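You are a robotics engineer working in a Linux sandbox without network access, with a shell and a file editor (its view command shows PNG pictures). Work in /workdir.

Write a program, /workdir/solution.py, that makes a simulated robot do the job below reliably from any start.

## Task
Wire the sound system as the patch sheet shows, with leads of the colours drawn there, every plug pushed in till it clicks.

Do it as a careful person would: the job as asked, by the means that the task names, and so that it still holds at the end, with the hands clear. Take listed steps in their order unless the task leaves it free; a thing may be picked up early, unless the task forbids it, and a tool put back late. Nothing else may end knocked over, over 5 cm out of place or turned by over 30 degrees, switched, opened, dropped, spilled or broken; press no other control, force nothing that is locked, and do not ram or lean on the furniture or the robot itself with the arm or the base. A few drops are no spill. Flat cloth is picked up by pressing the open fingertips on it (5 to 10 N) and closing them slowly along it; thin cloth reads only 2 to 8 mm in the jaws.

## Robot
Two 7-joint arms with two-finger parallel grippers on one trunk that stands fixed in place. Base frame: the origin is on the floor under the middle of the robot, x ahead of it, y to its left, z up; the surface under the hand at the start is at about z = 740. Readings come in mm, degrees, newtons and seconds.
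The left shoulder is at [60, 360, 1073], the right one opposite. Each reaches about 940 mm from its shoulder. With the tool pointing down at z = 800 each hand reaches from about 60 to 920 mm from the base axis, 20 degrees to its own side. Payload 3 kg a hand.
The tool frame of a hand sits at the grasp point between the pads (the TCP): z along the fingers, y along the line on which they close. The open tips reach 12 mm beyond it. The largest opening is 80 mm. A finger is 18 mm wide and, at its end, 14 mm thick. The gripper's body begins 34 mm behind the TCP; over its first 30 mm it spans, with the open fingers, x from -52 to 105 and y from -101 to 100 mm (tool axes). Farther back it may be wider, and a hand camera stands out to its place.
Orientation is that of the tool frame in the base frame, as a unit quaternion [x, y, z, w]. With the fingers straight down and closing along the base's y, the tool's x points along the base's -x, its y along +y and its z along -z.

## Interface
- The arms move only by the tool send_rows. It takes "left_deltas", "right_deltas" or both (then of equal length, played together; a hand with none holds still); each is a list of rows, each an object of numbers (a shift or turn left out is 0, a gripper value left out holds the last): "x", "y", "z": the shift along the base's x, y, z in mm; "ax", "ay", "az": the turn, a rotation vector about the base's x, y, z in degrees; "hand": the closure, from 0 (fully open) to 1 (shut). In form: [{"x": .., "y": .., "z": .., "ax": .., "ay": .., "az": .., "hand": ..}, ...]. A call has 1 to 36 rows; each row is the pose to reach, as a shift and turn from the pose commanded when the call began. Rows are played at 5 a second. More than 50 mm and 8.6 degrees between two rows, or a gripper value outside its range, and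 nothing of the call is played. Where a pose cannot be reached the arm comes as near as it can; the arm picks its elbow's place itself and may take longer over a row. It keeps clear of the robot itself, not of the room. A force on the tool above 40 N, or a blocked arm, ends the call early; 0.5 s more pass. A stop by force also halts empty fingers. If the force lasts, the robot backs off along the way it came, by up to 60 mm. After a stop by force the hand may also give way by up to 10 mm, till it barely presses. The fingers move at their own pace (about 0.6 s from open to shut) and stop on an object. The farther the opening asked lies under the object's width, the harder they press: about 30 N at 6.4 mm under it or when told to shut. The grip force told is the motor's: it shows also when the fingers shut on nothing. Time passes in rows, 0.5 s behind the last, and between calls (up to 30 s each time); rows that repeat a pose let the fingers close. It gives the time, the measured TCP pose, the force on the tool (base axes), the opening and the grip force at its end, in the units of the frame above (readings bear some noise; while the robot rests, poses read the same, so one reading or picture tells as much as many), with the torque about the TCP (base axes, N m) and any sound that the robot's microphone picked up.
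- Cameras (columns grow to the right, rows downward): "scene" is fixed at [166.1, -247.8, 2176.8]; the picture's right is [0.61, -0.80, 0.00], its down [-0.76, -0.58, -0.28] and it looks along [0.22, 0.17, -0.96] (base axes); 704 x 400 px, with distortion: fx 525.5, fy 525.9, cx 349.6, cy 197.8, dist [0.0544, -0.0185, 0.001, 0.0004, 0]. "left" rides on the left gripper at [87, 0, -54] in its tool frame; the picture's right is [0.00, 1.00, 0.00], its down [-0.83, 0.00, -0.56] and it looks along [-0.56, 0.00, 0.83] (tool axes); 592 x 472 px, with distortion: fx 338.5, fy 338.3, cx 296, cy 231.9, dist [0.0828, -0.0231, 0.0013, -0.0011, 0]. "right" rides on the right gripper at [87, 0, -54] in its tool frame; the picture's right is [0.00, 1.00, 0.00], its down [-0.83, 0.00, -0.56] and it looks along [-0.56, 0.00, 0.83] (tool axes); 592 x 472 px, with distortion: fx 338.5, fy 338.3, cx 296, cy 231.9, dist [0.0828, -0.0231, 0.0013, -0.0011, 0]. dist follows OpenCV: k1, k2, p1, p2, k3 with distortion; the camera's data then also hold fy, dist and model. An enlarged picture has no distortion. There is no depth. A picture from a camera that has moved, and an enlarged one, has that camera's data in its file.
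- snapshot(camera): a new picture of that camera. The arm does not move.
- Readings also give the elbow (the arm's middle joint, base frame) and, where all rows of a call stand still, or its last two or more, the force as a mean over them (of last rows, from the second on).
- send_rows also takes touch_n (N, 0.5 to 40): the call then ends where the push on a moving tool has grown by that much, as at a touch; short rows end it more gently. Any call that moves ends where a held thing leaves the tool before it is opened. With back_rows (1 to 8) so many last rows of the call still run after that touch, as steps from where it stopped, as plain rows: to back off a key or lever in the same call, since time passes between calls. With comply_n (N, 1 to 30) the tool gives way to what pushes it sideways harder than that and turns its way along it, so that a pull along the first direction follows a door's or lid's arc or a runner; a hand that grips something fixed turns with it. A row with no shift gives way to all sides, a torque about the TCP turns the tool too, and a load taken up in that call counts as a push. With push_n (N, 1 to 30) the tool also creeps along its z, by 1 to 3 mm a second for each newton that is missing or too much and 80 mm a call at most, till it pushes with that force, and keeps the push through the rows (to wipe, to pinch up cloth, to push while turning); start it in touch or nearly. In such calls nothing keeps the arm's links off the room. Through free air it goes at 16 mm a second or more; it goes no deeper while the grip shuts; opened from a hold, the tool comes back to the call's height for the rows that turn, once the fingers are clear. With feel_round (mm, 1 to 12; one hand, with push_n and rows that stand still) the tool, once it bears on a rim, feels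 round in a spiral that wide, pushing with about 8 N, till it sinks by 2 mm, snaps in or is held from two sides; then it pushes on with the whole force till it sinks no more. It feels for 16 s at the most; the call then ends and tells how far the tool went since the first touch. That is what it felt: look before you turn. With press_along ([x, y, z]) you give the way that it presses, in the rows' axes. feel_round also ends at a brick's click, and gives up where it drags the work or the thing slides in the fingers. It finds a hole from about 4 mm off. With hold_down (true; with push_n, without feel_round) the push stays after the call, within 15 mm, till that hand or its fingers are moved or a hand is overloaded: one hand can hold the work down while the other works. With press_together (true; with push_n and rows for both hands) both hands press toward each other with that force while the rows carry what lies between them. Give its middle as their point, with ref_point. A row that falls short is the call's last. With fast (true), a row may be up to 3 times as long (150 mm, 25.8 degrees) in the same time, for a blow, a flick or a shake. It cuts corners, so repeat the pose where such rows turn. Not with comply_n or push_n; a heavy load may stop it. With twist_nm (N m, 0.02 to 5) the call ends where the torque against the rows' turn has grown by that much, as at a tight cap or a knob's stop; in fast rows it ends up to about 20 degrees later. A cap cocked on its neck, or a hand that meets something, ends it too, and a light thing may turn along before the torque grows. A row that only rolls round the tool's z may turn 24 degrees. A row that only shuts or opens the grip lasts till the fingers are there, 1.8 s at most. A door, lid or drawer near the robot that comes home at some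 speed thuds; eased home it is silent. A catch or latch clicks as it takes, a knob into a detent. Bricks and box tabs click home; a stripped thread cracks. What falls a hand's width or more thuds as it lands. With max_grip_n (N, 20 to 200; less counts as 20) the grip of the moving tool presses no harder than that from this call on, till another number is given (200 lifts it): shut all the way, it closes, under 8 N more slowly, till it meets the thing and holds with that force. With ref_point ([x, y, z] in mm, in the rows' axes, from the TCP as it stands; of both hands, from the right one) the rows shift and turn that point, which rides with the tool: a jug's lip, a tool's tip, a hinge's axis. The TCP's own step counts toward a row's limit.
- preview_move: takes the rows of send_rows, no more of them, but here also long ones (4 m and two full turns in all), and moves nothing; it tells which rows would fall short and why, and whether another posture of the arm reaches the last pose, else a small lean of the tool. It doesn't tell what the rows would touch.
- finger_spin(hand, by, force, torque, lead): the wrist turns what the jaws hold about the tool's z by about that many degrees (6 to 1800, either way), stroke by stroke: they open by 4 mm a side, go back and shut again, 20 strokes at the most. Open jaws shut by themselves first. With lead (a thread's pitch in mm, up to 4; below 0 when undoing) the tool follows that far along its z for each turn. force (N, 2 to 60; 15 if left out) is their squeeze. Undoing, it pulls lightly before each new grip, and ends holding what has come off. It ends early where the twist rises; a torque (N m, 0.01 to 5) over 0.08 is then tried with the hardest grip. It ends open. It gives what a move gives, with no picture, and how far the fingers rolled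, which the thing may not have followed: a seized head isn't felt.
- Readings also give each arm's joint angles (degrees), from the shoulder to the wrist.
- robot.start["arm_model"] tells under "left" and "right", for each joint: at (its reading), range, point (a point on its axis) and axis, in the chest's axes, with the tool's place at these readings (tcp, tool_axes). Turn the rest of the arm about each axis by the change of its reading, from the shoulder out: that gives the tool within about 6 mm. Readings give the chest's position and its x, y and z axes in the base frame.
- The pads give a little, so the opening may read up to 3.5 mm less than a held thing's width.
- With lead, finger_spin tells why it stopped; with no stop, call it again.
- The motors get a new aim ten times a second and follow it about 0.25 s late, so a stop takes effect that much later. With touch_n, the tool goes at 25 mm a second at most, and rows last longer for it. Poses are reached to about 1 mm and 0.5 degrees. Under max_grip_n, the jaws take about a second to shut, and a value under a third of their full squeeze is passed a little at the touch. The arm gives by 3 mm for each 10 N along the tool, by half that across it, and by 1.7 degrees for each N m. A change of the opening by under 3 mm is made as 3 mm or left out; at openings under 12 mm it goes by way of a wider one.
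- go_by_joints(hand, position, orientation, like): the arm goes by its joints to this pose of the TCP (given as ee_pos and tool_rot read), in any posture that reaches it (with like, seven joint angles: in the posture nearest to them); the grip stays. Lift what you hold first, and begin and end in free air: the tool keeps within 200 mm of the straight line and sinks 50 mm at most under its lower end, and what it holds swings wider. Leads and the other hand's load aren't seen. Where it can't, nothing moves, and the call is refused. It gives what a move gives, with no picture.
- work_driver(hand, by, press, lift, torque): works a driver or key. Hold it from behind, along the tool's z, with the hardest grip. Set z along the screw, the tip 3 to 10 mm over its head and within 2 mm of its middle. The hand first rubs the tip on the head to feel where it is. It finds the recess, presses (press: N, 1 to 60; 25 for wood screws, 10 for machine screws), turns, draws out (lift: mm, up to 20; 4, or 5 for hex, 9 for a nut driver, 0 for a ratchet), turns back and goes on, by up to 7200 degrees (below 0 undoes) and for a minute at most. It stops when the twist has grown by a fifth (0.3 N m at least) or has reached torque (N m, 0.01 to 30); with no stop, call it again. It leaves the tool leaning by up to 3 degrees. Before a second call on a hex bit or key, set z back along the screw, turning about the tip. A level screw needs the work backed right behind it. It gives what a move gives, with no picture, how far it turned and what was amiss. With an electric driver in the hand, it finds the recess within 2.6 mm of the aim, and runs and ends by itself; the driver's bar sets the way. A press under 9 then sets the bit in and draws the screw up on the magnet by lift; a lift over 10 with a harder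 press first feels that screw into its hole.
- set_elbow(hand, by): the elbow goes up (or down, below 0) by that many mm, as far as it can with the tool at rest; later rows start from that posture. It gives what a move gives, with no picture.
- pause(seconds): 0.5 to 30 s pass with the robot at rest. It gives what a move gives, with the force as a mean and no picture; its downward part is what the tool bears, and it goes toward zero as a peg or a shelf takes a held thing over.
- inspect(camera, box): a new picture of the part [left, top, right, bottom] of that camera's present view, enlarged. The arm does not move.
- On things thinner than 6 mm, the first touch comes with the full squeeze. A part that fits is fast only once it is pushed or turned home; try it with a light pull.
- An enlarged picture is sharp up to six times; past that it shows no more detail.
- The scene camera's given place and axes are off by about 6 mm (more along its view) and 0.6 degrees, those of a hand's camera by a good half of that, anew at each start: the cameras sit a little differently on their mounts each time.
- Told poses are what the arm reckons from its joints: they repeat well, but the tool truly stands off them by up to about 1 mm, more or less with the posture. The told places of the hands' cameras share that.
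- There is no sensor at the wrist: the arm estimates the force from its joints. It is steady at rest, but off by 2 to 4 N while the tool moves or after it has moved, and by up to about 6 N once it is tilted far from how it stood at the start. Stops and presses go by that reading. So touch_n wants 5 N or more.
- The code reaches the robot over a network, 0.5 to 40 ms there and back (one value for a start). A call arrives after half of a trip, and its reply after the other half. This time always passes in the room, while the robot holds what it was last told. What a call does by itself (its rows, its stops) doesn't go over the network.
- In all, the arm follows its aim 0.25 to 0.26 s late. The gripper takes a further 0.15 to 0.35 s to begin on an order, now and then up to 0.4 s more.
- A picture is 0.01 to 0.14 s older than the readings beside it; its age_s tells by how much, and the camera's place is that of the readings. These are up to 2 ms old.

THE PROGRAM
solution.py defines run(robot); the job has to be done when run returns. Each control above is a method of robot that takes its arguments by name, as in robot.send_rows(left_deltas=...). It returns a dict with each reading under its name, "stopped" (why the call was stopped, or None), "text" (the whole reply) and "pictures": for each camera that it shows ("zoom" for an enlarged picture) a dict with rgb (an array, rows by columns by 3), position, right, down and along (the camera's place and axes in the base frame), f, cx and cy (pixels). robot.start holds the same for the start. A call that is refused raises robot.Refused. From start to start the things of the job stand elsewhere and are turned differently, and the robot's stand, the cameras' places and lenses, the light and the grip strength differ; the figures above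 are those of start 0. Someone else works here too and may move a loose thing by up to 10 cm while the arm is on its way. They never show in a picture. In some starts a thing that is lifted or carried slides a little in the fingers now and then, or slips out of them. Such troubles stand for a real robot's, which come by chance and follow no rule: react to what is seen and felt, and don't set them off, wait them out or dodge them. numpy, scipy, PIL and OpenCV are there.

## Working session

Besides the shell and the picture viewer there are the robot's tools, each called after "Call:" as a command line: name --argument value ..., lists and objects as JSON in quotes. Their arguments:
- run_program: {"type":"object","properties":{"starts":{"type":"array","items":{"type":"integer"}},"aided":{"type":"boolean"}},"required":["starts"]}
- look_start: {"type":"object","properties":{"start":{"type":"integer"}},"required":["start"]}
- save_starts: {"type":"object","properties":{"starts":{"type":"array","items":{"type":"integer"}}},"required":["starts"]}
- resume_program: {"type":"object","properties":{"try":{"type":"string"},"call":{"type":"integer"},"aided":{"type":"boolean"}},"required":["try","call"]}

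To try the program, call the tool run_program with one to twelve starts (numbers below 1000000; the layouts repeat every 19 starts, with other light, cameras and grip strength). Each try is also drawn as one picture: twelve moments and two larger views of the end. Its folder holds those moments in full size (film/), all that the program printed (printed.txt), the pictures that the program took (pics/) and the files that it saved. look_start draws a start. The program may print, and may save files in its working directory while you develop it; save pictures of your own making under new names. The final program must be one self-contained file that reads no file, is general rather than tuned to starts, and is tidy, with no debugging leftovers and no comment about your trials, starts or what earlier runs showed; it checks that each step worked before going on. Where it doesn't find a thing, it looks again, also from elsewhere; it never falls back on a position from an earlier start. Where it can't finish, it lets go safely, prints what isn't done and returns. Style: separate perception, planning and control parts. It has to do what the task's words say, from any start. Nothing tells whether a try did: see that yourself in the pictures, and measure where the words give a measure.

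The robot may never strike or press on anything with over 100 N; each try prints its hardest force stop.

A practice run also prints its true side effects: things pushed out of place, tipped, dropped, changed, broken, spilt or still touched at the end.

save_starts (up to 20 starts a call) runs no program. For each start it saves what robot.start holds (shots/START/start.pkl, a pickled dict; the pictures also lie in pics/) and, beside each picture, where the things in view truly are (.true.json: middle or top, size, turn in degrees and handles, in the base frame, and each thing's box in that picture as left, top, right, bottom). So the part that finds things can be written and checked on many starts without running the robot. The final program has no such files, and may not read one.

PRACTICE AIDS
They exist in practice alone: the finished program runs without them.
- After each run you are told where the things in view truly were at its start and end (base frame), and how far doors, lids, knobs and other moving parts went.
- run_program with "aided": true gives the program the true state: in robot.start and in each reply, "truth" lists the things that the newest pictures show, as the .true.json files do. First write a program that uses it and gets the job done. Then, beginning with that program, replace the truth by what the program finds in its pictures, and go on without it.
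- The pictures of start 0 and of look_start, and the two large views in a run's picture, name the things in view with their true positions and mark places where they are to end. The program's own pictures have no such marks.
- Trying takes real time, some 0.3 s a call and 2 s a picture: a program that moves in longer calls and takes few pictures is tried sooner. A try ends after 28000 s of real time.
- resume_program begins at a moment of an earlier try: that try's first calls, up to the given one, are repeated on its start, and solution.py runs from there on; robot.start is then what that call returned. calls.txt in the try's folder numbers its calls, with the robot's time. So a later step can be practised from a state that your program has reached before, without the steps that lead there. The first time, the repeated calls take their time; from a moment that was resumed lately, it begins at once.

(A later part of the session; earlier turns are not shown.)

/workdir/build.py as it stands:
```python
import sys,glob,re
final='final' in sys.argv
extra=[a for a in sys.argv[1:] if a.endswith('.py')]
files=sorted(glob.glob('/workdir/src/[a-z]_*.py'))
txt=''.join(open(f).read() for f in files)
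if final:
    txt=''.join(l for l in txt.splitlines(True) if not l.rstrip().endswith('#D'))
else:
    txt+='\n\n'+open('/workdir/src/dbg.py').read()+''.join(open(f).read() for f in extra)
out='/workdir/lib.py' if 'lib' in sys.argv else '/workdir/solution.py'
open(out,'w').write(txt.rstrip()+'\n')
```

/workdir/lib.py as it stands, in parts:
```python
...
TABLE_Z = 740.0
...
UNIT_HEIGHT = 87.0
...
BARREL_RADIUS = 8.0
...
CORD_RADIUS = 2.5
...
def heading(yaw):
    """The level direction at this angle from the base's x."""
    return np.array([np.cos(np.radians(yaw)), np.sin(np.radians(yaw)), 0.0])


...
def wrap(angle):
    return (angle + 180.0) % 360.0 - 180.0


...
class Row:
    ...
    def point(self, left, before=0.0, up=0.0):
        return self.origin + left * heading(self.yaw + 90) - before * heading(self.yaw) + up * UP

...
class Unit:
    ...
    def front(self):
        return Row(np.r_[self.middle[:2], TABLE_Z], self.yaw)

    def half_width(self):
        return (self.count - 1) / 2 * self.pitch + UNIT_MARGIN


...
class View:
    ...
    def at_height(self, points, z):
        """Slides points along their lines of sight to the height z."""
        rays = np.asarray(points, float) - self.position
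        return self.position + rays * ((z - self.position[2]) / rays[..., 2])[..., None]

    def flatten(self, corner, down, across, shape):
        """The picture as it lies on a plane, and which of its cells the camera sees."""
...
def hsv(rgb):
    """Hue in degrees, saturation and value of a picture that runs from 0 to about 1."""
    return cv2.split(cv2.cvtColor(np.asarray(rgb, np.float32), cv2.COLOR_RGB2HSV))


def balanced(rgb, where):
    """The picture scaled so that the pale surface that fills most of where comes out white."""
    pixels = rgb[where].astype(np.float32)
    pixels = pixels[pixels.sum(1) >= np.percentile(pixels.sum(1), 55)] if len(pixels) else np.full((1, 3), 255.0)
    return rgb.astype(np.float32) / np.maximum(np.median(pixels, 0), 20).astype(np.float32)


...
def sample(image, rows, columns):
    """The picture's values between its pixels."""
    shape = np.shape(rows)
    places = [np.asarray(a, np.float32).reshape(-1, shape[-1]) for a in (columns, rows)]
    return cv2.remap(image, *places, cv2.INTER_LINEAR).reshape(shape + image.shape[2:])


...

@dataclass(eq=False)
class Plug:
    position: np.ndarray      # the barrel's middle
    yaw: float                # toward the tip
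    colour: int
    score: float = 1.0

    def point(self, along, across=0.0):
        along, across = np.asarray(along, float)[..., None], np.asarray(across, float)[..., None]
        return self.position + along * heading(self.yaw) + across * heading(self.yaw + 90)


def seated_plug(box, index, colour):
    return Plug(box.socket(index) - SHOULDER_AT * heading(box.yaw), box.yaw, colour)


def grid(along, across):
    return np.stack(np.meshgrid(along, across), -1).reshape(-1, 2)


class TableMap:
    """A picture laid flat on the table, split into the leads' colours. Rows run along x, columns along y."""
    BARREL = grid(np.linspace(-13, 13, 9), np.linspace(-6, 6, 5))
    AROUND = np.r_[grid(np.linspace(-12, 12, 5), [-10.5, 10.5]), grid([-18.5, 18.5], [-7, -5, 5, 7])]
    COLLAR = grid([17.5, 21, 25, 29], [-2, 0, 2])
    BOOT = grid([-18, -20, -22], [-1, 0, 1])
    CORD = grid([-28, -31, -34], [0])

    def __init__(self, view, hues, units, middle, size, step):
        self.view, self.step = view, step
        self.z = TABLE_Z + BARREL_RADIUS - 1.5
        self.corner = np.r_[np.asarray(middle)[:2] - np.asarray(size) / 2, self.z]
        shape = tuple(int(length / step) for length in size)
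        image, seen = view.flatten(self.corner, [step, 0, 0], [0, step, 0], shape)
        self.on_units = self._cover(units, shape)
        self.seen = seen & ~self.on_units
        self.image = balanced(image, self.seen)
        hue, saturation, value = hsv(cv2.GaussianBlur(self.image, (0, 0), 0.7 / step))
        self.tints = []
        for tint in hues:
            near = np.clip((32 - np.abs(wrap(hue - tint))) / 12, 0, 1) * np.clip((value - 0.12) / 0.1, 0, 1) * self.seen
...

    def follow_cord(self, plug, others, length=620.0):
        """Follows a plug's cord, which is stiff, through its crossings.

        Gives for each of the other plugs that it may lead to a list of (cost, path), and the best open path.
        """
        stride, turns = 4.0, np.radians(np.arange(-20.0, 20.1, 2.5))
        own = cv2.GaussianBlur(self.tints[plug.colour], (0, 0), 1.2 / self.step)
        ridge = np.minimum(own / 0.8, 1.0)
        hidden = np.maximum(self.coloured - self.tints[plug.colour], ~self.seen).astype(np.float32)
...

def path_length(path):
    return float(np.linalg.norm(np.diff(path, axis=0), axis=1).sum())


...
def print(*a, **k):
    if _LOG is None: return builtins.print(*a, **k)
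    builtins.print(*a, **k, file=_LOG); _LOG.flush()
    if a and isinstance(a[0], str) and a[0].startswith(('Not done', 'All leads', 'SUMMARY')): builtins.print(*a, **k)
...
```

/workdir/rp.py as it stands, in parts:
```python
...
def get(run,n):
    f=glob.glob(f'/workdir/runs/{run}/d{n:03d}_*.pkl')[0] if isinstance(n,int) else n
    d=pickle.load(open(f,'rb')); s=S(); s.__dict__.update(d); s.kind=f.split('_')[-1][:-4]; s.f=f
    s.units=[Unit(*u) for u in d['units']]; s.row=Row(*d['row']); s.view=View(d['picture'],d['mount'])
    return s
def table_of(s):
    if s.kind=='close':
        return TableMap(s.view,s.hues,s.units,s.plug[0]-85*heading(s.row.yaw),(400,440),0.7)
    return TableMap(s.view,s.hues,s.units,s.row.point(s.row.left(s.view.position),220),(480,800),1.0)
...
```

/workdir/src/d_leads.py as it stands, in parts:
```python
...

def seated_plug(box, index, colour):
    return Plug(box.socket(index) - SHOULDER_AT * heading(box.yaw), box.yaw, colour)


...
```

View /workdir/v/m.png

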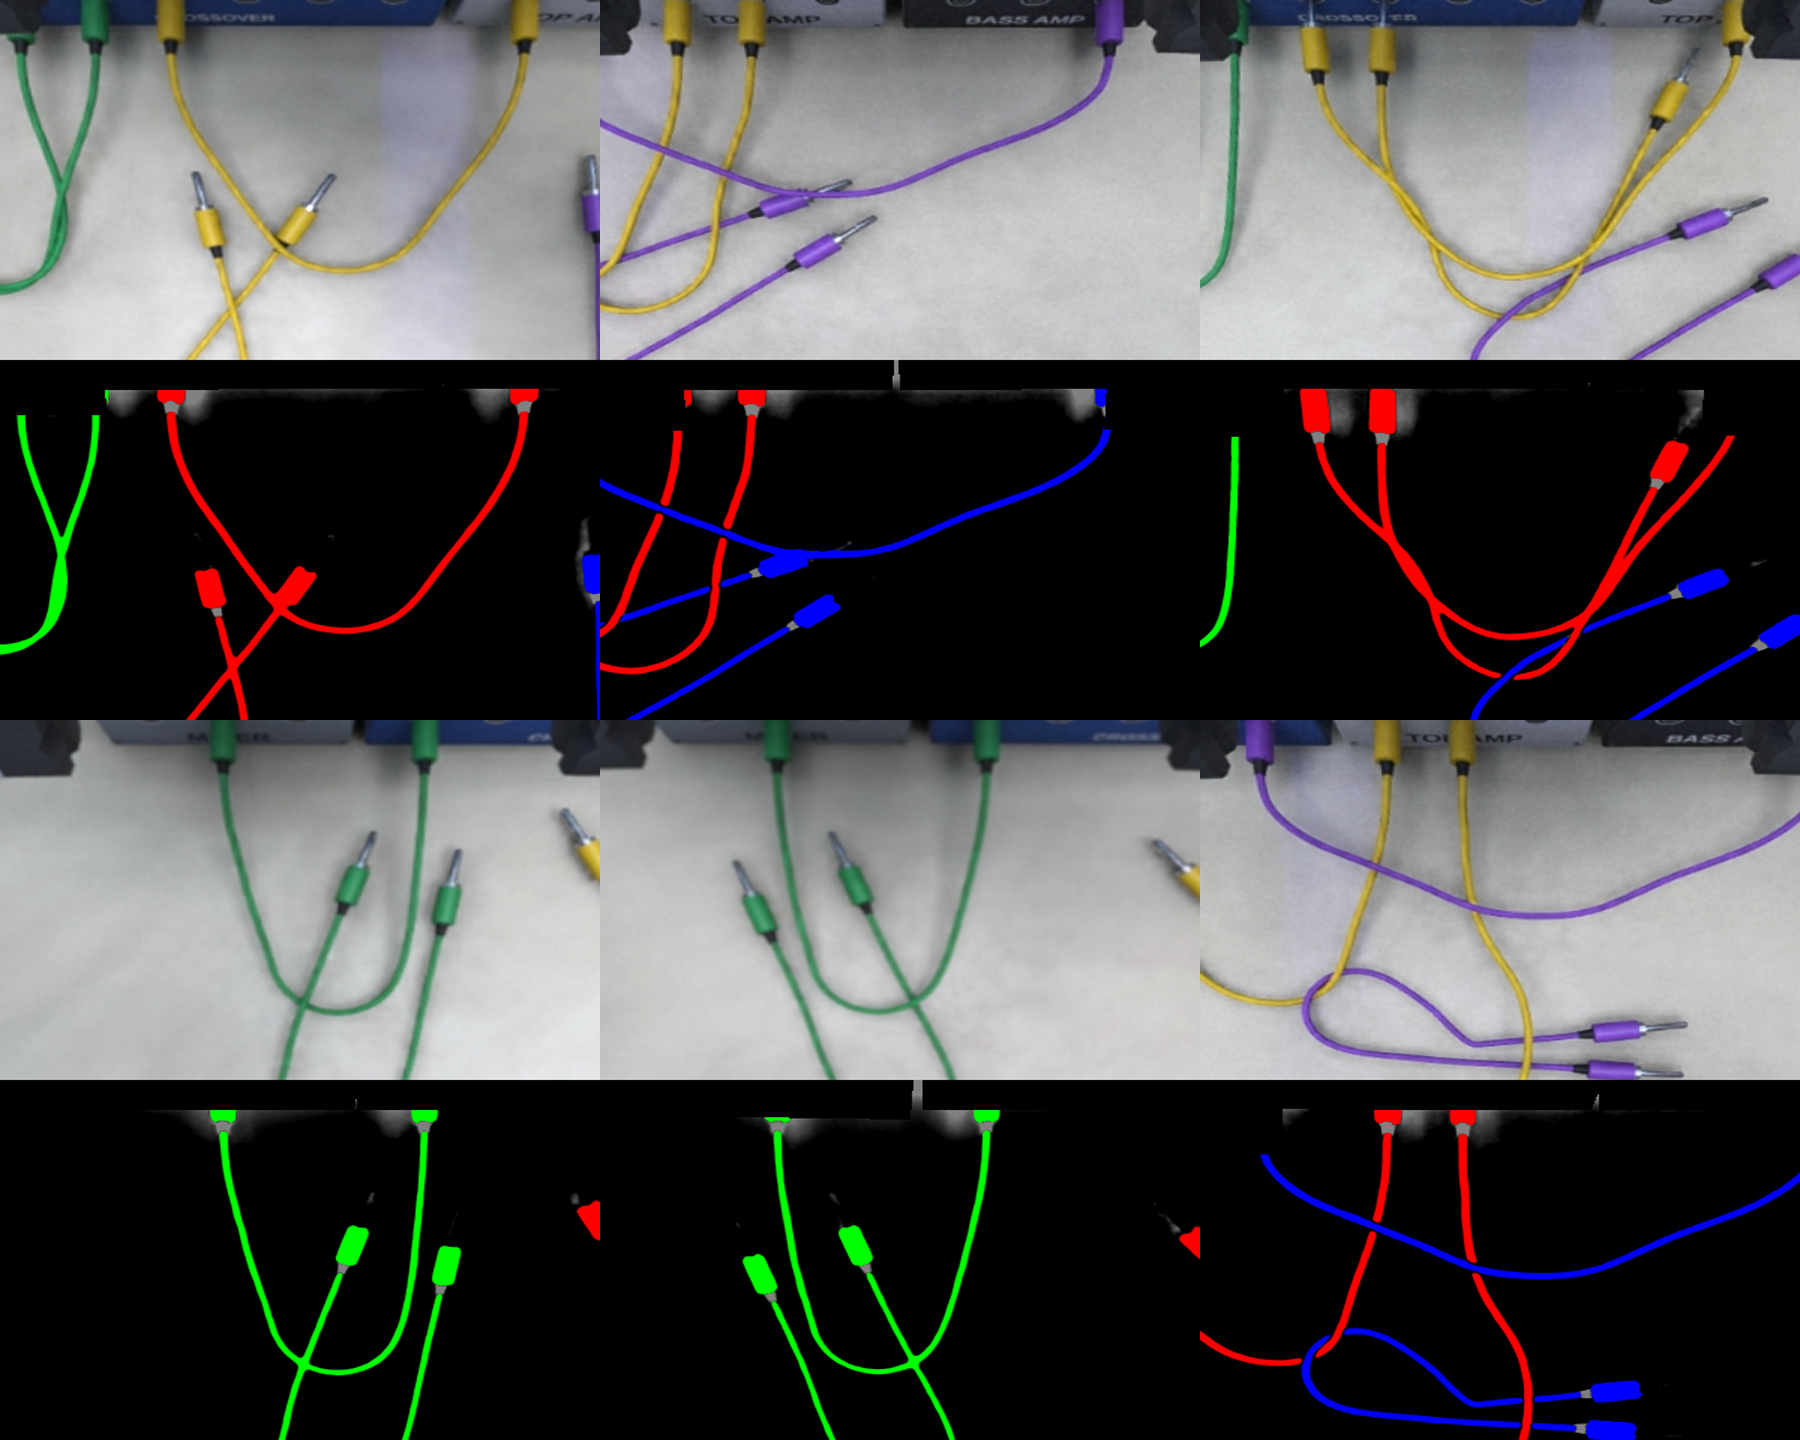

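```bash
cd /workdir && cp -r src src_v1 && python3 - <<'E'
s=open('src/d_leads.py').read()
head=s[:s.index("class TableMap:")]
tail=s[s.index("    def follow_cord(self"):]
mid='''@dataclass(eq=False)
class TableMap:
    """What lies on the table, as layers that run from 0 to 1. Rows run along x, columns along y."""
    corner: np.ndarray
    step: float
    tints: list               # a layer for each colour of lead
    dark: np.ndarray          # the plugs' black boots
    metal: np.ndarray         # their pins
    seen: np.ndarray
    view: View = None

    BARREL = grid(np.linspace(-13, 13, 9), np.linspace(-6, 6, 5))
    AROUND = np.r_[grid(np.linspace(-12, 12, 5), [-10.5, 10.5]), grid([-18.5, 18.5], [-7, -5, 5, 7])]
    COLLAR = grid([17.5, 21, 25, 29], [-2, 0, 2])
    PIN = grid(np.linspace(26, 46, 6), [-1.5, 0, 1.5])
    BOOT = grid([-18, -20, -22], [-1, 0, 1])
    CORD = grid([-28, -31, -34], [0])

    def __post_init__(self):
        self.coloured = np.max(self.tints, 0)

    def cells(self, points):
        return (np.asarray(points)[..., :2] - self.corner[:2]) / self.step

    def points(self, mask):
        return self.corner[:2] + self.step * np.argwhere(mask)

    def read(self, layer, points):
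        cells = self.cells(points)
        return sample(layer, cells[..., 0], cells[..., 1])

    def as_seen(self, plug):
        """Where a raised plug shows in the map."""
        return Plug(self.view.at_height(plug.position, self.corner[2]), plug.yaw, plug.colour)

    def lifted(self, layer, height):
        """A layer as it would lie if all that it shows were at this height over the table."""
        camera = self.view.position
        scale = (camera[2] - self.corner[2]) / (camera[2] - TABLE_Z - height)
        row, column = self.cells(camera) * (1 - scale)
        return cv2.warpAffine(layer, np.array([[scale, 0, column], [0, scale, row]]), layer.shape[::-1],
                              flags=cv2.INTER_LINEAR | cv2.WARP_INVERSE_MAP)

    def outline(self, balls):
        """The cells that these balls (x, y, z, radius) cover."""
        cover = np.zeros(self.seen.shape, np.uint8)
        for cell, radius in zip(self.cells(self.view.at_height(balls[:, :3], self.corner[2])), balls[:, 3]):
            cv2.circle(cover, (round(4 * cell[1]), round(4 * cell[0])), round(4 * radius / self.step), 1, -1, shift=2)
        return cover

    def centred(self, colour, point, yaw):
        """The middle of the single cord that runs by a point at this heading, or None."""
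        across = np.arange(-9.0, 9.1, 0.5)
        patch = point + across[:, None, None] * heading(yaw + 90)[:2] + np.arange(-6.0, 7, 3)[:, None] * heading(yaw)[:2]
        profile = self.read(self.tints[colour], patch).mean(1)
        if profile.max() < 0.5 or 0.5 * profile.sum() / profile.max() > 4 * CORD_RADIUS - 1.0:
            return None
        return point + (profile @ across) / profile.sum() * heading(yaw + 90)[:2]

    def plug_scores(self, colour, poses):
        """How much a plug of this colour shows at each pose (x, y, yaw); 1.7 at the most."""
        cos, sin = (f(np.radians(poses[:, 2:])) for f in (np.cos, np.sin))

        def mean(layer, spots):
            points = np.stack([poses[:, :1] + cos * spots[:, 0] - sin * spots[:, 1],
                               poses[:, 1:2] + sin * spots[:, 0] + cos * spots[:, 1]], -1)
            return self.read(layer, points).mean(1)

        own = self.tints[colour]
        barrel = 0.4 * mean(own, self.BARREL) + 0.6 * np.minimum(mean(self.coloured, self.BARREL),
                                                                 2 * mean(own, self.BARREL))
        return (barrel - 0.45 * mean(own, self.AROUND) - 0.3 * mean(own, self.COLLAR) + 0.3 * mean(self.metal, self.PIN)
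                + 0.25 * mean(self.dark, self.BOOT) - 0.1 * mean(own, self.BOOT) + 0.15 * mean(self.coloured, self.CORD))

    def find_plugs(self, colour):
        """The plugs of a colour that show in the map, the clearest first."""
        thick = cv2.GaussianBlur(self.tints[colour], (0, 0), 4.5 / self.step)
        seeds = self.points((thick > 0.55) & (thick == ndimage.maximum_filter(thick, int(9 / self.step))))
        coarse = np.array([(along * np.cos(np.radians(yaw)), along * np.sin(np.radians(yaw)), yaw)
                           for yaw in range(0, 360, 8) for along in range(-12, 13, 2)])
        moves = np.array(list(itertools.product((0, -1, 1, -2, 2), repeat=3)))
        found = []
        for seed in seeds:
            poses = coarse + np.r_[seed, 0]
            for size in ([1.5, 1.5, 4], [0.7, 0.7, 2], [0.3, 0.3, 0.8], [0, 0, 0]):
                scores = self.plug_scores(colour, poses)
                pose = poses[np.argmax(scores)]
                poses = pose + moves * size
            found.append(Plug(np.r_[pose[:2], self.corner[2]], float(wrap(pose[2])), colour, float(scores.max())))
        plugs = []
        for plug in sorted(found, key=lambda plug: -plug.score):
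            if plug.score > PLUG_THR and all(np.linalg.norm(plug.position - other.position) > 14 for other in plugs):
                plugs.append(plug)
        return plugs

'''
fn='''def map_table(view, hues, units, middle, size, step):
    """A picture laid flat at the height of the lying plugs and split into layers; the units are left out."""
    corner = np.r_[np.asarray(middle)[:2] - np.asarray(size) / 2, TABLE_Z + BARREL_RADIUS - 1.5]
    shape = tuple(int(length / step) for length in size)
    image, seen = view.flatten(corner, [step, 0, 0], [0, step, 0], shape)
    cover = np.zeros(shape, np.uint8)
    for box in units:
        half = box.half_width() + 3
        corners = [box.front().point(left, before, up)
                   for left in (-half, half) for before in (1.0, -400.0) for up in (0.0, UNIT_HEIGHT)]
        cells = (view.at_height(corners, corner[2]) - corner)[:, 1::-1] / step
        cv2.fillConvexPoly(cover, cv2.convexHull(cells.astype(np.int32)), 1)
    seen &= cover == 0
    hue, saturation, value = hsv(cv2.GaussianBlur(balanced(image, seen), (0, 0), 0.7 / step))
    tints = []
    for tint in hues:
        near = np.clip((32 - np.abs(wrap(hue - tint))) / 12, 0, 1) * np.clip((value - 0.12) / 0.1, 0, 1) * seen
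        full = max(np.percentile(np.r_[saturation[(near > 0.9) & (saturation > 0.3)], 0.5], 70), 0.45)
        tints.append((near * np.clip((saturation / full - 0.4) / 0.35, 0, 1)).astype(np.float32))
    plain = ((1 - np.max(tints, 0)) * seen).astype(np.float32)
    around = cv2.morphologyEx(value, cv2.MORPH_CLOSE, cv2.getStructuringElement(cv2.MORPH_ELLIPSE, (int(13 / step),) * 2))
    metal = np.clip((1 - value / (around + 1e-3) - 0.04) / 0.16, 0, 1)
    table = TableMap(corner, step, tints, np.clip((0.55 - value) / 0.25, 0, 1) * plain, metal * plain, seen, view)
    table.image = balanced(image, seen)  #D
    return table


PLUG_THR = 1.1


'''
tail=tail.replace("def path_length(path):", fn+"def path_length(path):")
open('src/d_leads.py','w').write(head+mid+tail)
E
sed -i 's/TableMap(s.view/map_table(s.view/' rp.py; python3 build.py lib; cat > t4.py <<'E'
from rp import *
import lib
lib.PLUG_THR=0.5
T=[];F=[]
for f in sorted(glob.glob('runs/008_*/d*_scan.pkl')+glob.glob('runs/008_*/d*_close.pkl')):
    s=get(None,f); tm=table_of(s)
    tr=[t for t in s.truth if t['name']=='jack plug']
    for c in range(3):
        for p in tm.find_plugs(c):
            cen=p.point(12)
            d=[np.linalg.norm(tm.view.at_height(np.array(t['centre'])-12*heading(p.yaw),746.5)[:2]-p.position[:2]) for t in tr]
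            k=int(np.argmin(d))
            dy=wrap(p.yaw-tr[k]['yaw']-90)
            if d[k]<7 and abs(dy)<15:
                if tr[k]['centre'][2]<760: T.append((p.score,f,p.position.round(),round(p.yaw)))
            else: F.append((p.score,f,c,p.position.round(),round(p.yaw),round(d[k]),round(dy)))
T.sort(key=lambda t:t[0]); F.sort(key=lambda t:-t[0])
print(len(T),np.percentile([t[0] for t in T],[5,25,50,75]))
for t in T[:14]: print(t)
print(len(F))
for t in [t for t in F if t[2]!=2 or t[0]<1.4][:40]: print(t)
E
python3 t4.py
```

```text
253 [1.46 1.58 1.61 1.65]
(0.6715539693832397, 'runs/008_start0/d048_scan.pkl', array([515.,  55., 746.]), 54)
(1.1187999248504639, 'runs/008_start5/d022_close.pkl', array([484., -81., 746.]), 2)
(1.2562659978866577, 'runs/008_start0/d041_scan.pkl', array([ 434., -268.,  746.]), -57)
(1.288191556930542, 'runs/008_start0/d002_close.pkl', array([542.,   7., 746.]), 23)
(1.3028639554977417, 'runs/008_start0/d001_scan.pkl', array([ 549., -178.,  746.]), 2)
(1.3093680143356323, 'runs/008_start0/d005_close.pkl', array([506., 107., 746.]), -4)
(1.322710633277893, 'runs/008_start0/d052_close.pkl', array([ 493., -230.,  746.]), -66)
(1.344801664352417, 'runs/008_start0/d051_scan.pkl', array([ 491., -228.,  746.]), -67)
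(1.3993302583694458, 'runs/008_start0/d010_close.pkl', array([540.,   8., 746.]), 29)
(1.399965763092041, 'runs/008_start5/d009_scan.pkl', array([562., -35., 746.]), -5)
(1.43349027633667, 'runs/008_start0/d028_scan.pkl', array([ 576., -189.,  746.]), -21)
(1.438872218132019, 'runs/008_start0/d029_scan.pkl', array([ 434., -267.,  746.]), -51)
(1.4409221410751343, 'runs/008_start5/d005_close.pkl', array([499., 424., 746.]), 17)
(1.468748688697815, 'runs/008_start0/d046_close.pkl', array([ 491., -226.,  746.]), -64)
660
(1.6847041845321655, 'runs/008_start5/d016_close.pkl', 1, array([525., 130., 746.]), 40, 2, 179)
(1.67196524143219, 'runs/008_start5/d046_scan.pkl', 1, array([471., 170., 746.]), 16, 1, -176)
(1.6702661514282227, 'runs/008_start5/d030_scan.pkl', 1, array([471., 170., 746.]), 16, 2, -176)
(1.6702213287353516, 'runs/008_start5/d050_scan.pkl', 1, array([471., 170., 746.]), 16, 2, -176)
(1.669948697090149, 'runs/008_start5/d026_scan.pkl', 1, array([471., 170., 746.]), 16, 1, -176)
(1.6693576574325562, 'runs/008_start5/d042_scan.pkl', 1, array([471., 170., 746.]), 16, 1, -176)
(1.6683586835861206, 'runs/008_start5/d019_close.pkl', 1, array([524., 135., 746.]), 12, 3, 176)
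(1.6683194637298584, 'runs/008_start5/d038_scan.pkl', 1, array([470., 170., 746.]), 16, 1, -176)
(1.6674870252609253, 'runs/008_start5/d005_close.pkl', 1, array([522., 129., 746.]), 44, 2, -177)
(1.6674693822860718, 'runs/008_start5/d019_close.pkl', 1, array([522.,  81., 746.]), -24, 1, 178)
(1.6662596464157104, 'runs/008_start5/d034_scan.pkl', 1, array([471., 170., 746.]), 16, 1, -176)
(1.6656550168991089, 'runs/008_start5/d045_scan.pkl', 1, array([472., 170., 746.]), 9, 2, 177)
(1.6630529165267944, 'runs/008_start5/d015_scan.pkl', 1, array([524., 130., 746.]), 41, 1, 180)
(1.6617764234542847, 'runs/008_start5/d002_close.pkl', 1, array([523., 129., 746.]), 45, 2, -176)
(1.661319613456726, 'runs/008_start5/d005_close.pkl', 1, array([528.,  83., 746.]), 1, 3, -178)
(1.6612393856048584, 'runs/008_start5/d029_scan.pkl', 1, array([472., 170., 746.]), 9, 2, 177)
(1.6610578298568726, 'runs/008_start5/d033_scan.pkl', 1, array([472., 170., 746.]), 9, 3, 177)
(1.6573070287704468, 'runs/008_start5/d037_scan.pkl', 1, array([472., 170., 746.]), 9, 2, 177)
(1.6566553115844727, 'runs/008_start5/d041_scan.pkl', 1, array([472., 170., 746.]), 9, 2, 177)
(1.6501293182373047, 'runs/008_start5/d025_scan.pkl', 1, array([471., 171., 746.]), 10, 1, 178)
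(1.649046540260315, 'runs/008_start5/d049_scan.pkl', 1, array([472., 170., 746.]), 9, 2, 177)
(1.6479637622833252, 'runs/008_start5/d021_scan.pkl', 1, array([524., 135., 746.]), 15, 3, 179)
(1.6355270147323608, 'runs/008_start5/d007_scan.pkl', 1, array([522., 129., 746.]), 45, 2, -176)
(1.6342440843582153, 'runs/008_start5/d012_scan.pkl', 1, array([522., 129., 746.]), 44, 2, -177)
(1.631555438041687, 'runs/008_start5/d012_scan.pkl', 1, array([528.,  83., 746.]), 1, 3, -178)
(1.6313401460647583, 'runs/008_start5/d022_close.pkl', 1, array([524.,  81., 746.]), -18, 2, -176)
(1.6261837482452393, 'runs/008_start5/d001_scan.pkl', 1, array([528.,  82., 746.]), 1, 2, -178)
(1.625200867652893, 'runs/008_start5/d009_scan.pkl', 1, array([523., 130., 746.]), 41, 1, 180)
(1.624825119972229, 'runs/008_start5/d004_scan.pkl', 1, array([522., 129., 746.]), 45, 2, -176)
(1.6243491172790527, 'runs/008_start5/d023_scan.pkl', 1, array([470., 170., 746.]), 11, 1, 179)
(1.6228623390197754, 'runs/008_start5/d001_scan.pkl', 1, array([522., 129., 746.]), 44, 2, -177)
(1.6147868633270264, 'runs/008_start5/d004_scan.pkl', 1, array([528.,  82., 746.]), 1, 3, -178)
(1.6119530200958252, 'runs/008_start5/d007_scan.pkl', 1, array([528.,  82., 746.]), 0, 2, -179)
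(1.6088165044784546, 'runs/008_start5/d009_scan.pkl', 1, array([528.,  83., 746.]), 3, 2, -176)
(1.60686457157135, 'runs/008_start5/d008_scan.pkl', 1, array([522., 129., 746.]), 44, 2, -177)
(1.6065926551818848, 'runs/008_start5/d016_close.pkl', 1, array([529.,  82., 746.]), -3, 1, 178)
(1.5972639322280884, 'runs/008_start5/d015_scan.pkl', 1, array([528.,  83., 746.]), -1, 0, -180)
(1.592948317527771, 'runs/008_start5/d018_scan.pkl', 1, array([524., 136., 746.]), 15, 2, 179)
(1.5827668905258179, 'runs/008_start5/d039_scan.pkl', 1, array([471., 171., 746.]), 13, 1, -179)
(1.5770186185836792, 'runs/008_start5/d031_scan.pkl', 1, array([471., 170., 746.]), 13, 0, -179)
```

```bash
cd /workdir && sed -i "s/dy=wrap(p.yaw-tr\[k\]\['yaw'\]-90)/dy=wrap(2*(p.yaw-tr[k]['yaw']-90))\/2/" t4.py && python3 t4.py | cut -c1-150
```

```text
338 [1.19 1.56 1.61 1.65]
(0.6715539693832397, 'runs/008_start0/d048_scan.pkl', array([515.,  55., 746.]), 54)
(1.1187999248504639, 'runs/008_start5/d022_close.pkl', array([484., -81., 746.]), 2)
(1.1478379964828491, 'runs/008_start5/d030_scan.pkl', array([476., 110., 746.]), -30)
(1.15362548828125, 'runs/008_start5/d046_scan.pkl', array([476., 110., 746.]), -30)
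(1.1575984954833984, 'runs/008_start5/d038_scan.pkl', array([476., 110., 746.]), -30)
(1.1585688591003418, 'runs/008_start5/d050_scan.pkl', array([475., 110., 746.]), -31)
(1.162517786026001, 'runs/008_start5/d034_scan.pkl', array([476., 111., 746.]), -30)
(1.1657414436340332, 'runs/008_start5/d042_scan.pkl', array([476., 110., 746.]), -31)
(1.18088698387146, 'runs/008_start5/d040_scan.pkl', array([475., 113., 746.]), -27)
(1.1812198162078857, 'runs/008_start5/d044_scan.pkl', array([475., 113., 746.]), -27)
(1.1821078062057495, 'runs/008_start5/d036_scan.pkl', array([475., 113., 746.]), -27)
(1.1827116012573242, 'runs/008_start5/d037_scan.pkl', array([472., 114., 746.]), -32)
(1.183171033859253, 'runs/008_start5/d048_scan.pkl', array([475., 113., 746.]), -27)
(1.1845297813415527, 'runs/008_start5/d032_scan.pkl', array([475., 113., 746.]), -27)
575
(1.384435772895813, 'runs/008_start0/d042_scan.pkl', 2, array([ 554., -421.,  746.]), 2, 190, 55)
(1.3830358982086182, 'runs/008_start0/d042_scan.pkl', 2, array([ 555., -488.,  746.]), 4, 246, 57)
(1.3267762660980225, 'runs/008_start0/d042_scan.pkl', 1, array([515.,  59., 746.]), 51, 7, -3)
(1.2462397813796997, 'runs/008_start5/d008_scan.pkl', 1, array([488.,  88., 746.]), 173, 65, -6)
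(1.2322264909744263, 'runs/008_start5/d002_close.pkl', 1, array([487.,  88., 746.]), 174, 66, -5)
(1.2235722541809082, 'runs/008_start5/d004_scan.pkl', 1, array([487.,  88., 746.]), 174, 66, -5)
(1.2188608646392822, 'runs/008_start5/d007_scan.pkl', 1, array([487.,  88., 746.]), 174, 65, -5)
(1.2144862413406372, 'runs/008_start5/d001_scan.pkl', 1, array([487.,  88., 746.]), 174, 65, -5)
(1.1998122930526733, 'runs/008_start5/d012_scan.pkl', 1, array([487.,  88., 746.]), 174, 65, -5)
(1.173429012298584, 'runs/008_start5/d005_close.pkl', 1, array([488.,  89., 746.]), 176, 65, -3)
(1.1395155191421509, 'runs/008_start0/d032_scan.pkl', 2, array([ 553., -414.,  746.]), 2, 184, 55)
(1.110584020614624, 'runs/008_start5/d002_close.pkl', 1, array([528.,  83., 746.]), -18, 1, -17)
(1.0847489833831787, 'runs/008_start5/d044_scan.pkl', 1, array([282., 159., 746.]), -79, 200, 89)
(1.0844242572784424, 'runs/008_start0/d038_scan.pkl', 2, array([ 554., -417.,  746.]), 1, 187, 54)
(1.0755338668823242, 'runs/008_start5/d040_scan.pkl', 1, array([282., 158., 746.]), -79, 200, 89)
(1.063509225845337, 'runs/008_start5/d048_scan.pkl', 1, array([283., 158., 746.]), -78, 199, -90)
(1.0603893995285034, 'runs/008_start5/d032_scan.pkl', 1, array([282., 158., 746.]), -79, 199, 89)
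(1.0593175888061523, 'runs/008_start5/d036_scan.pkl', 1, array([282., 160., 746.]), -79, 199, 89)
(1.0494533777236938, 'runs/008_start0/d040_scan.pkl', 2, array([ 553., -417.,  746.]), 0, 187, 53)
(1.038347601890564, 'runs/008_start5/d028_scan.pkl', 1, array([283., 160., 746.]), -80, 199, 88)
(1.0356810092926025, 'runs/008_start0/d023_scan.pkl', 2, array([ 277., -177.,  746.]), 75, 223, -88)
(1.0270622968673706, 'runs/008_start0/d012_scan.pkl', 1, array([ 509., -180.,  746.]), 178, 57, 14)
(1.0270577669143677, 'runs/008_start5/d026_scan.pkl', 1, array([281., 200., 746.]), 82, 203, 70)
(1.026842713356018, 'runs/008_start0/d009_scan.pkl', 1, array([ 510., -180.,  746.]), 177, 57, 13)
(1.012776494026184, 'runs/008_start0/d015_scan.pkl', 2, array([ 278., -176.,  746.]), 73, 223, 89)
(1.012055516242981, 'runs/008_start5/d026_scan.pkl', 1, array([287., 155., 746.]), -7, 185, -19)
(1.0090386867523193, 'runs/008_start0/d038_scan.pkl', 1, array([ 490., -148.,  746.]), -29, 75, 33)
(1.0084359645843506, 'runs/008_start5/d030_scan.pkl', 1, array([287., 156., 746.]), -9, 185, -21)
(1.0076227188110352, 'runs/008_start5/d023_scan.pkl', 1, array([281., 159., 746.]), -79, 200, 89)
(1.0062170028686523, 'runs/008_start5/d041_scan.pkl', 2, array([ 287., -161.,  746.]), 84, 216, 79)
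(1.005157470703125, 'runs/008_start0/d045_scan.pkl', 1, array([613.,  67., 746.]), 17, 9, 15)
(1.0041695833206177, 'runs/008_start5/d046_scan.pkl', 1, array([288., 155., 746.]), -7, 184, -19)
(1.0018548965454102, 'runs/008_start5/d038_scan.pkl', 1, array([286., 156., 746.]), -8, 185, -20)
(1.0011144876480103, 'runs/008_start0/d018_scan.pkl', 2, array([ 277., -176.,  746.]), 74, 223, -90)
(0.9963070154190063, 'runs/008_start5/d034_scan.pkl', 1, array([285., 157., 746.]), -10, 186, -22)
(0.9844088554382324, 'runs/008_start0/d048_scan.pkl', 1, array([485.,   6., 746.]), 48, 52, -10)
(0.983850359916687, 'runs/008_start0/d045_scan.pkl', 1, array([485.,   3., 746.]), 52, 55, -6)
(0.9830623865127563, 'runs/008_start5/d024_scan.pkl', 1, array([282., 160., 746.]), -77, 200, -89)
(0.9825509190559387, 'runs/008_start0/d035_close.pkl', 1, array([447., -38., 746.]), 20, 182, 22)
(0.9740010499954224, 'runs/008_start0/d051_scan.pkl', 1, array([457., -28., 746.]), 35, 97, -23)
```

```bash
cd /workdir && python3 - <<'E'
s=open('src/d_leads.py').read()
s=s.replace('''    metal = np.clip((1 - value / (around + 1e-3) - 0.04) / 0.16, 0, 1)
    table = TableMap(corner, step, tints, np.clip((0.55 - value) / 0.25, 0, 1) * plain, metal * plain, seen, view)
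''','''    darker = (1 - value / (around + 1e-3)) * (around > 0.4)
    dark, metal = (np.clip((darker - least) / span, 0, 1) * plain for least, span in ((0.3, 0.25), (0.04, 0.16)))
    table = TableMap(corner, step, tints, dark, metal, seen, view)
''')
s=s.replace("return (barrel - 0.45 * mean(own, self.AROUND) - 0.3 * mean(own, self.COLLAR) + 0.3 * mean(self.metal, self.PIN)","return (barrel ** 2 - 0.4 * mean(own, self.AROUND) - 0.3 * mean(own, self.COLLAR) + 0.4 * mean(self.metal, self.PIN)")
s=s.replace('''            if plug.score > PLUG_THR and all(np.linalg.norm(plug.position - other.position) > 14 for other in plugs):
''','''            if plug.score > PLUG_THR and not any(plug.overlaps(other) for other in plugs):
''')
s=s.replace('''

def seated_plug(''','''
    def overlaps(self, other):
        """Whether the two would have their barrels or their boots in one place."""
        return any(np.linalg.norm(self.point(along)[:2] - other.point(along)[:2]) < gap for along, gap in ((0, 14), (-20, 7)))


def seated_plug(''')
s=s.replace("1.7 at the most","1.8 at the most")
open('src/d_leads.py','w').write(s)
E
python3 build.py lib; python3 t4.py | cut -c1-150 | head -42
```

```text
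338 [1.26 1.61 1.7  1.73]
(0.552309513092041, 'runs/008_start0/d008_close.pkl', array([ 541., -112.,  746.]), -2)
(0.9227849245071411, 'runs/008_start5/d022_close.pkl', array([484., -81., 746.]), 3)
(1.0426149368286133, 'runs/008_start0/d001_scan.pkl', array([ 549., -178.,  746.]), 2)
(1.2245078086853027, 'runs/008_start5/d030_scan.pkl', array([475., 111., 746.]), -30)
(1.2273223400115967, 'runs/008_start5/d046_scan.pkl', array([475., 111., 746.]), -30)
(1.2365484237670898, 'runs/008_start5/d050_scan.pkl', array([475., 111., 746.]), -31)
(1.2382396459579468, 'runs/008_start5/d038_scan.pkl', array([475., 111., 746.]), -30)
(1.2446203231811523, 'runs/008_start5/d034_scan.pkl', array([475., 111., 746.]), -30)
(1.2473207712173462, 'runs/008_start5/d042_scan.pkl', array([476., 110., 746.]), -31)
(1.2549947500228882, 'runs/008_start5/d023_scan.pkl', array([473., 114., 746.]), -29)
(1.2558711767196655, 'runs/008_start5/d044_scan.pkl', array([475., 113., 746.]), -27)
(1.2566015720367432, 'runs/008_start0/d041_scan.pkl', array([ 434., -268.,  746.]), -56)
(1.2576420307159424, 'runs/008_start5/d037_scan.pkl', array([472., 114., 746.]), -32)
(1.259314775466919, 'runs/008_start5/d040_scan.pkl', array([475., 113., 746.]), -26)
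328
(1.38545823097229, 'runs/008_start0/d042_scan.pkl', 2, array([ 555., -488.,  746.]), 4, 246, 57)
(1.3843867778778076, 'runs/008_start0/d042_scan.pkl', 2, array([ 554., -421.,  746.]), 2, 190, 55)
(1.3308842182159424, 'runs/008_start0/d042_scan.pkl', 1, array([515.,  59., 746.]), 51, 7, -3)
(1.1215335130691528, 'runs/008_start5/d002_close.pkl', 1, array([487.,  88., 746.]), 174, 66, -5)
(0.9963324069976807, 'runs/008_start0/d038_scan.pkl', 1, array([ 488., -148.,  746.]), -28, 76, 34)
(0.938776969909668, 'runs/008_start0/d035_close.pkl', 1, array([448., -37., 746.]), 20, 182, 22)
(0.9375128149986267, 'runs/008_start0/d045_scan.pkl', 1, array([484.,   2., 746.]), -119, 81, 3)
(0.9332493543624878, 'runs/008_start0/d037_close.pkl', 1, array([448., -37., 746.]), 20, 181, 22)
(0.9183334708213806, 'runs/008_start0/d051_scan.pkl', 1, array([457., -27., 746.]), 35, 96, -23)
(0.9169934988021851, 'runs/008_start0/d034_scan.pkl', 1, array([ 476., -151.,  746.]), -28, 68, 36)
(0.9152053594589233, 'runs/008_start0/d033_close.pkl', 1, array([446., -39., 746.]), 20, 184, 22)
(0.9124560952186584, 'runs/008_start0/d039_close.pkl', 1, array([449., -30., 746.]), 17, 179, 19)
(0.9121668934822083, 'runs/008_start0/d028_scan.pkl', 1, array([ 475., -150.,  746.]), -29, 67, 37)
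(0.9075050354003906, 'runs/008_start0/d051_scan.pkl', 1, array([482.,   1., 746.]), 53, 58, -5)
(0.9064292907714844, 'runs/008_start0/d048_scan.pkl', 1, array([485.,   6., 746.]), 47, 52, -11)
(0.9044176340103149, 'runs/008_start0/d007_scan.pkl', 1, array([ 462., -112.,  746.]), 177, 104, -5)
(0.8986694812774658, 'runs/008_start0/d030_scan.pkl', 1, array([ 504., -163.,  746.]), -25, 66, 41)
(0.8965049386024475, 'runs/008_start0/d013_close.pkl', 1, array([ 460., -112.,  746.]), 178, 106, -4)
(0.89478600025177, 'runs/008_start0/d042_scan.pkl', 1, array([482.,   6., 746.]), -122, 80, 4)
(0.8846507668495178, 'runs/008_start0/d048_scan.pkl', 1, array([457., -27., 746.]), 35, 96, -23)
(0.8798002600669861, 'runs/008_start0/d004_scan.pkl', 1, array([ 469., -113.,  746.]), 176, 97, -6)
(0.8732937574386597, 'runs/008_start0/d036_scan.pkl', 1, array([ 488., -154.,  746.]), -29, 66, 35)
(0.867892324924469, 'runs/008_start0/d009_scan.pkl', 1, array([ 463., -113.,  746.]), 178, 103, -4)
(0.863558828830719, 'runs/008_start0/d016_close.pkl', 1, array([ 400., -195.,  746.]), 154, 113, -10)
(0.8588487505912781, 'runs/008_start0/d012_scan.pkl', 1, array([ 463., -113.,  746.]), 177, 103, -5)
(0.8558855652809143, 'runs/008_start0/d029_scan.pkl', 1, array([ 466., -145.,  746.]), -31, 71, 35)
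```

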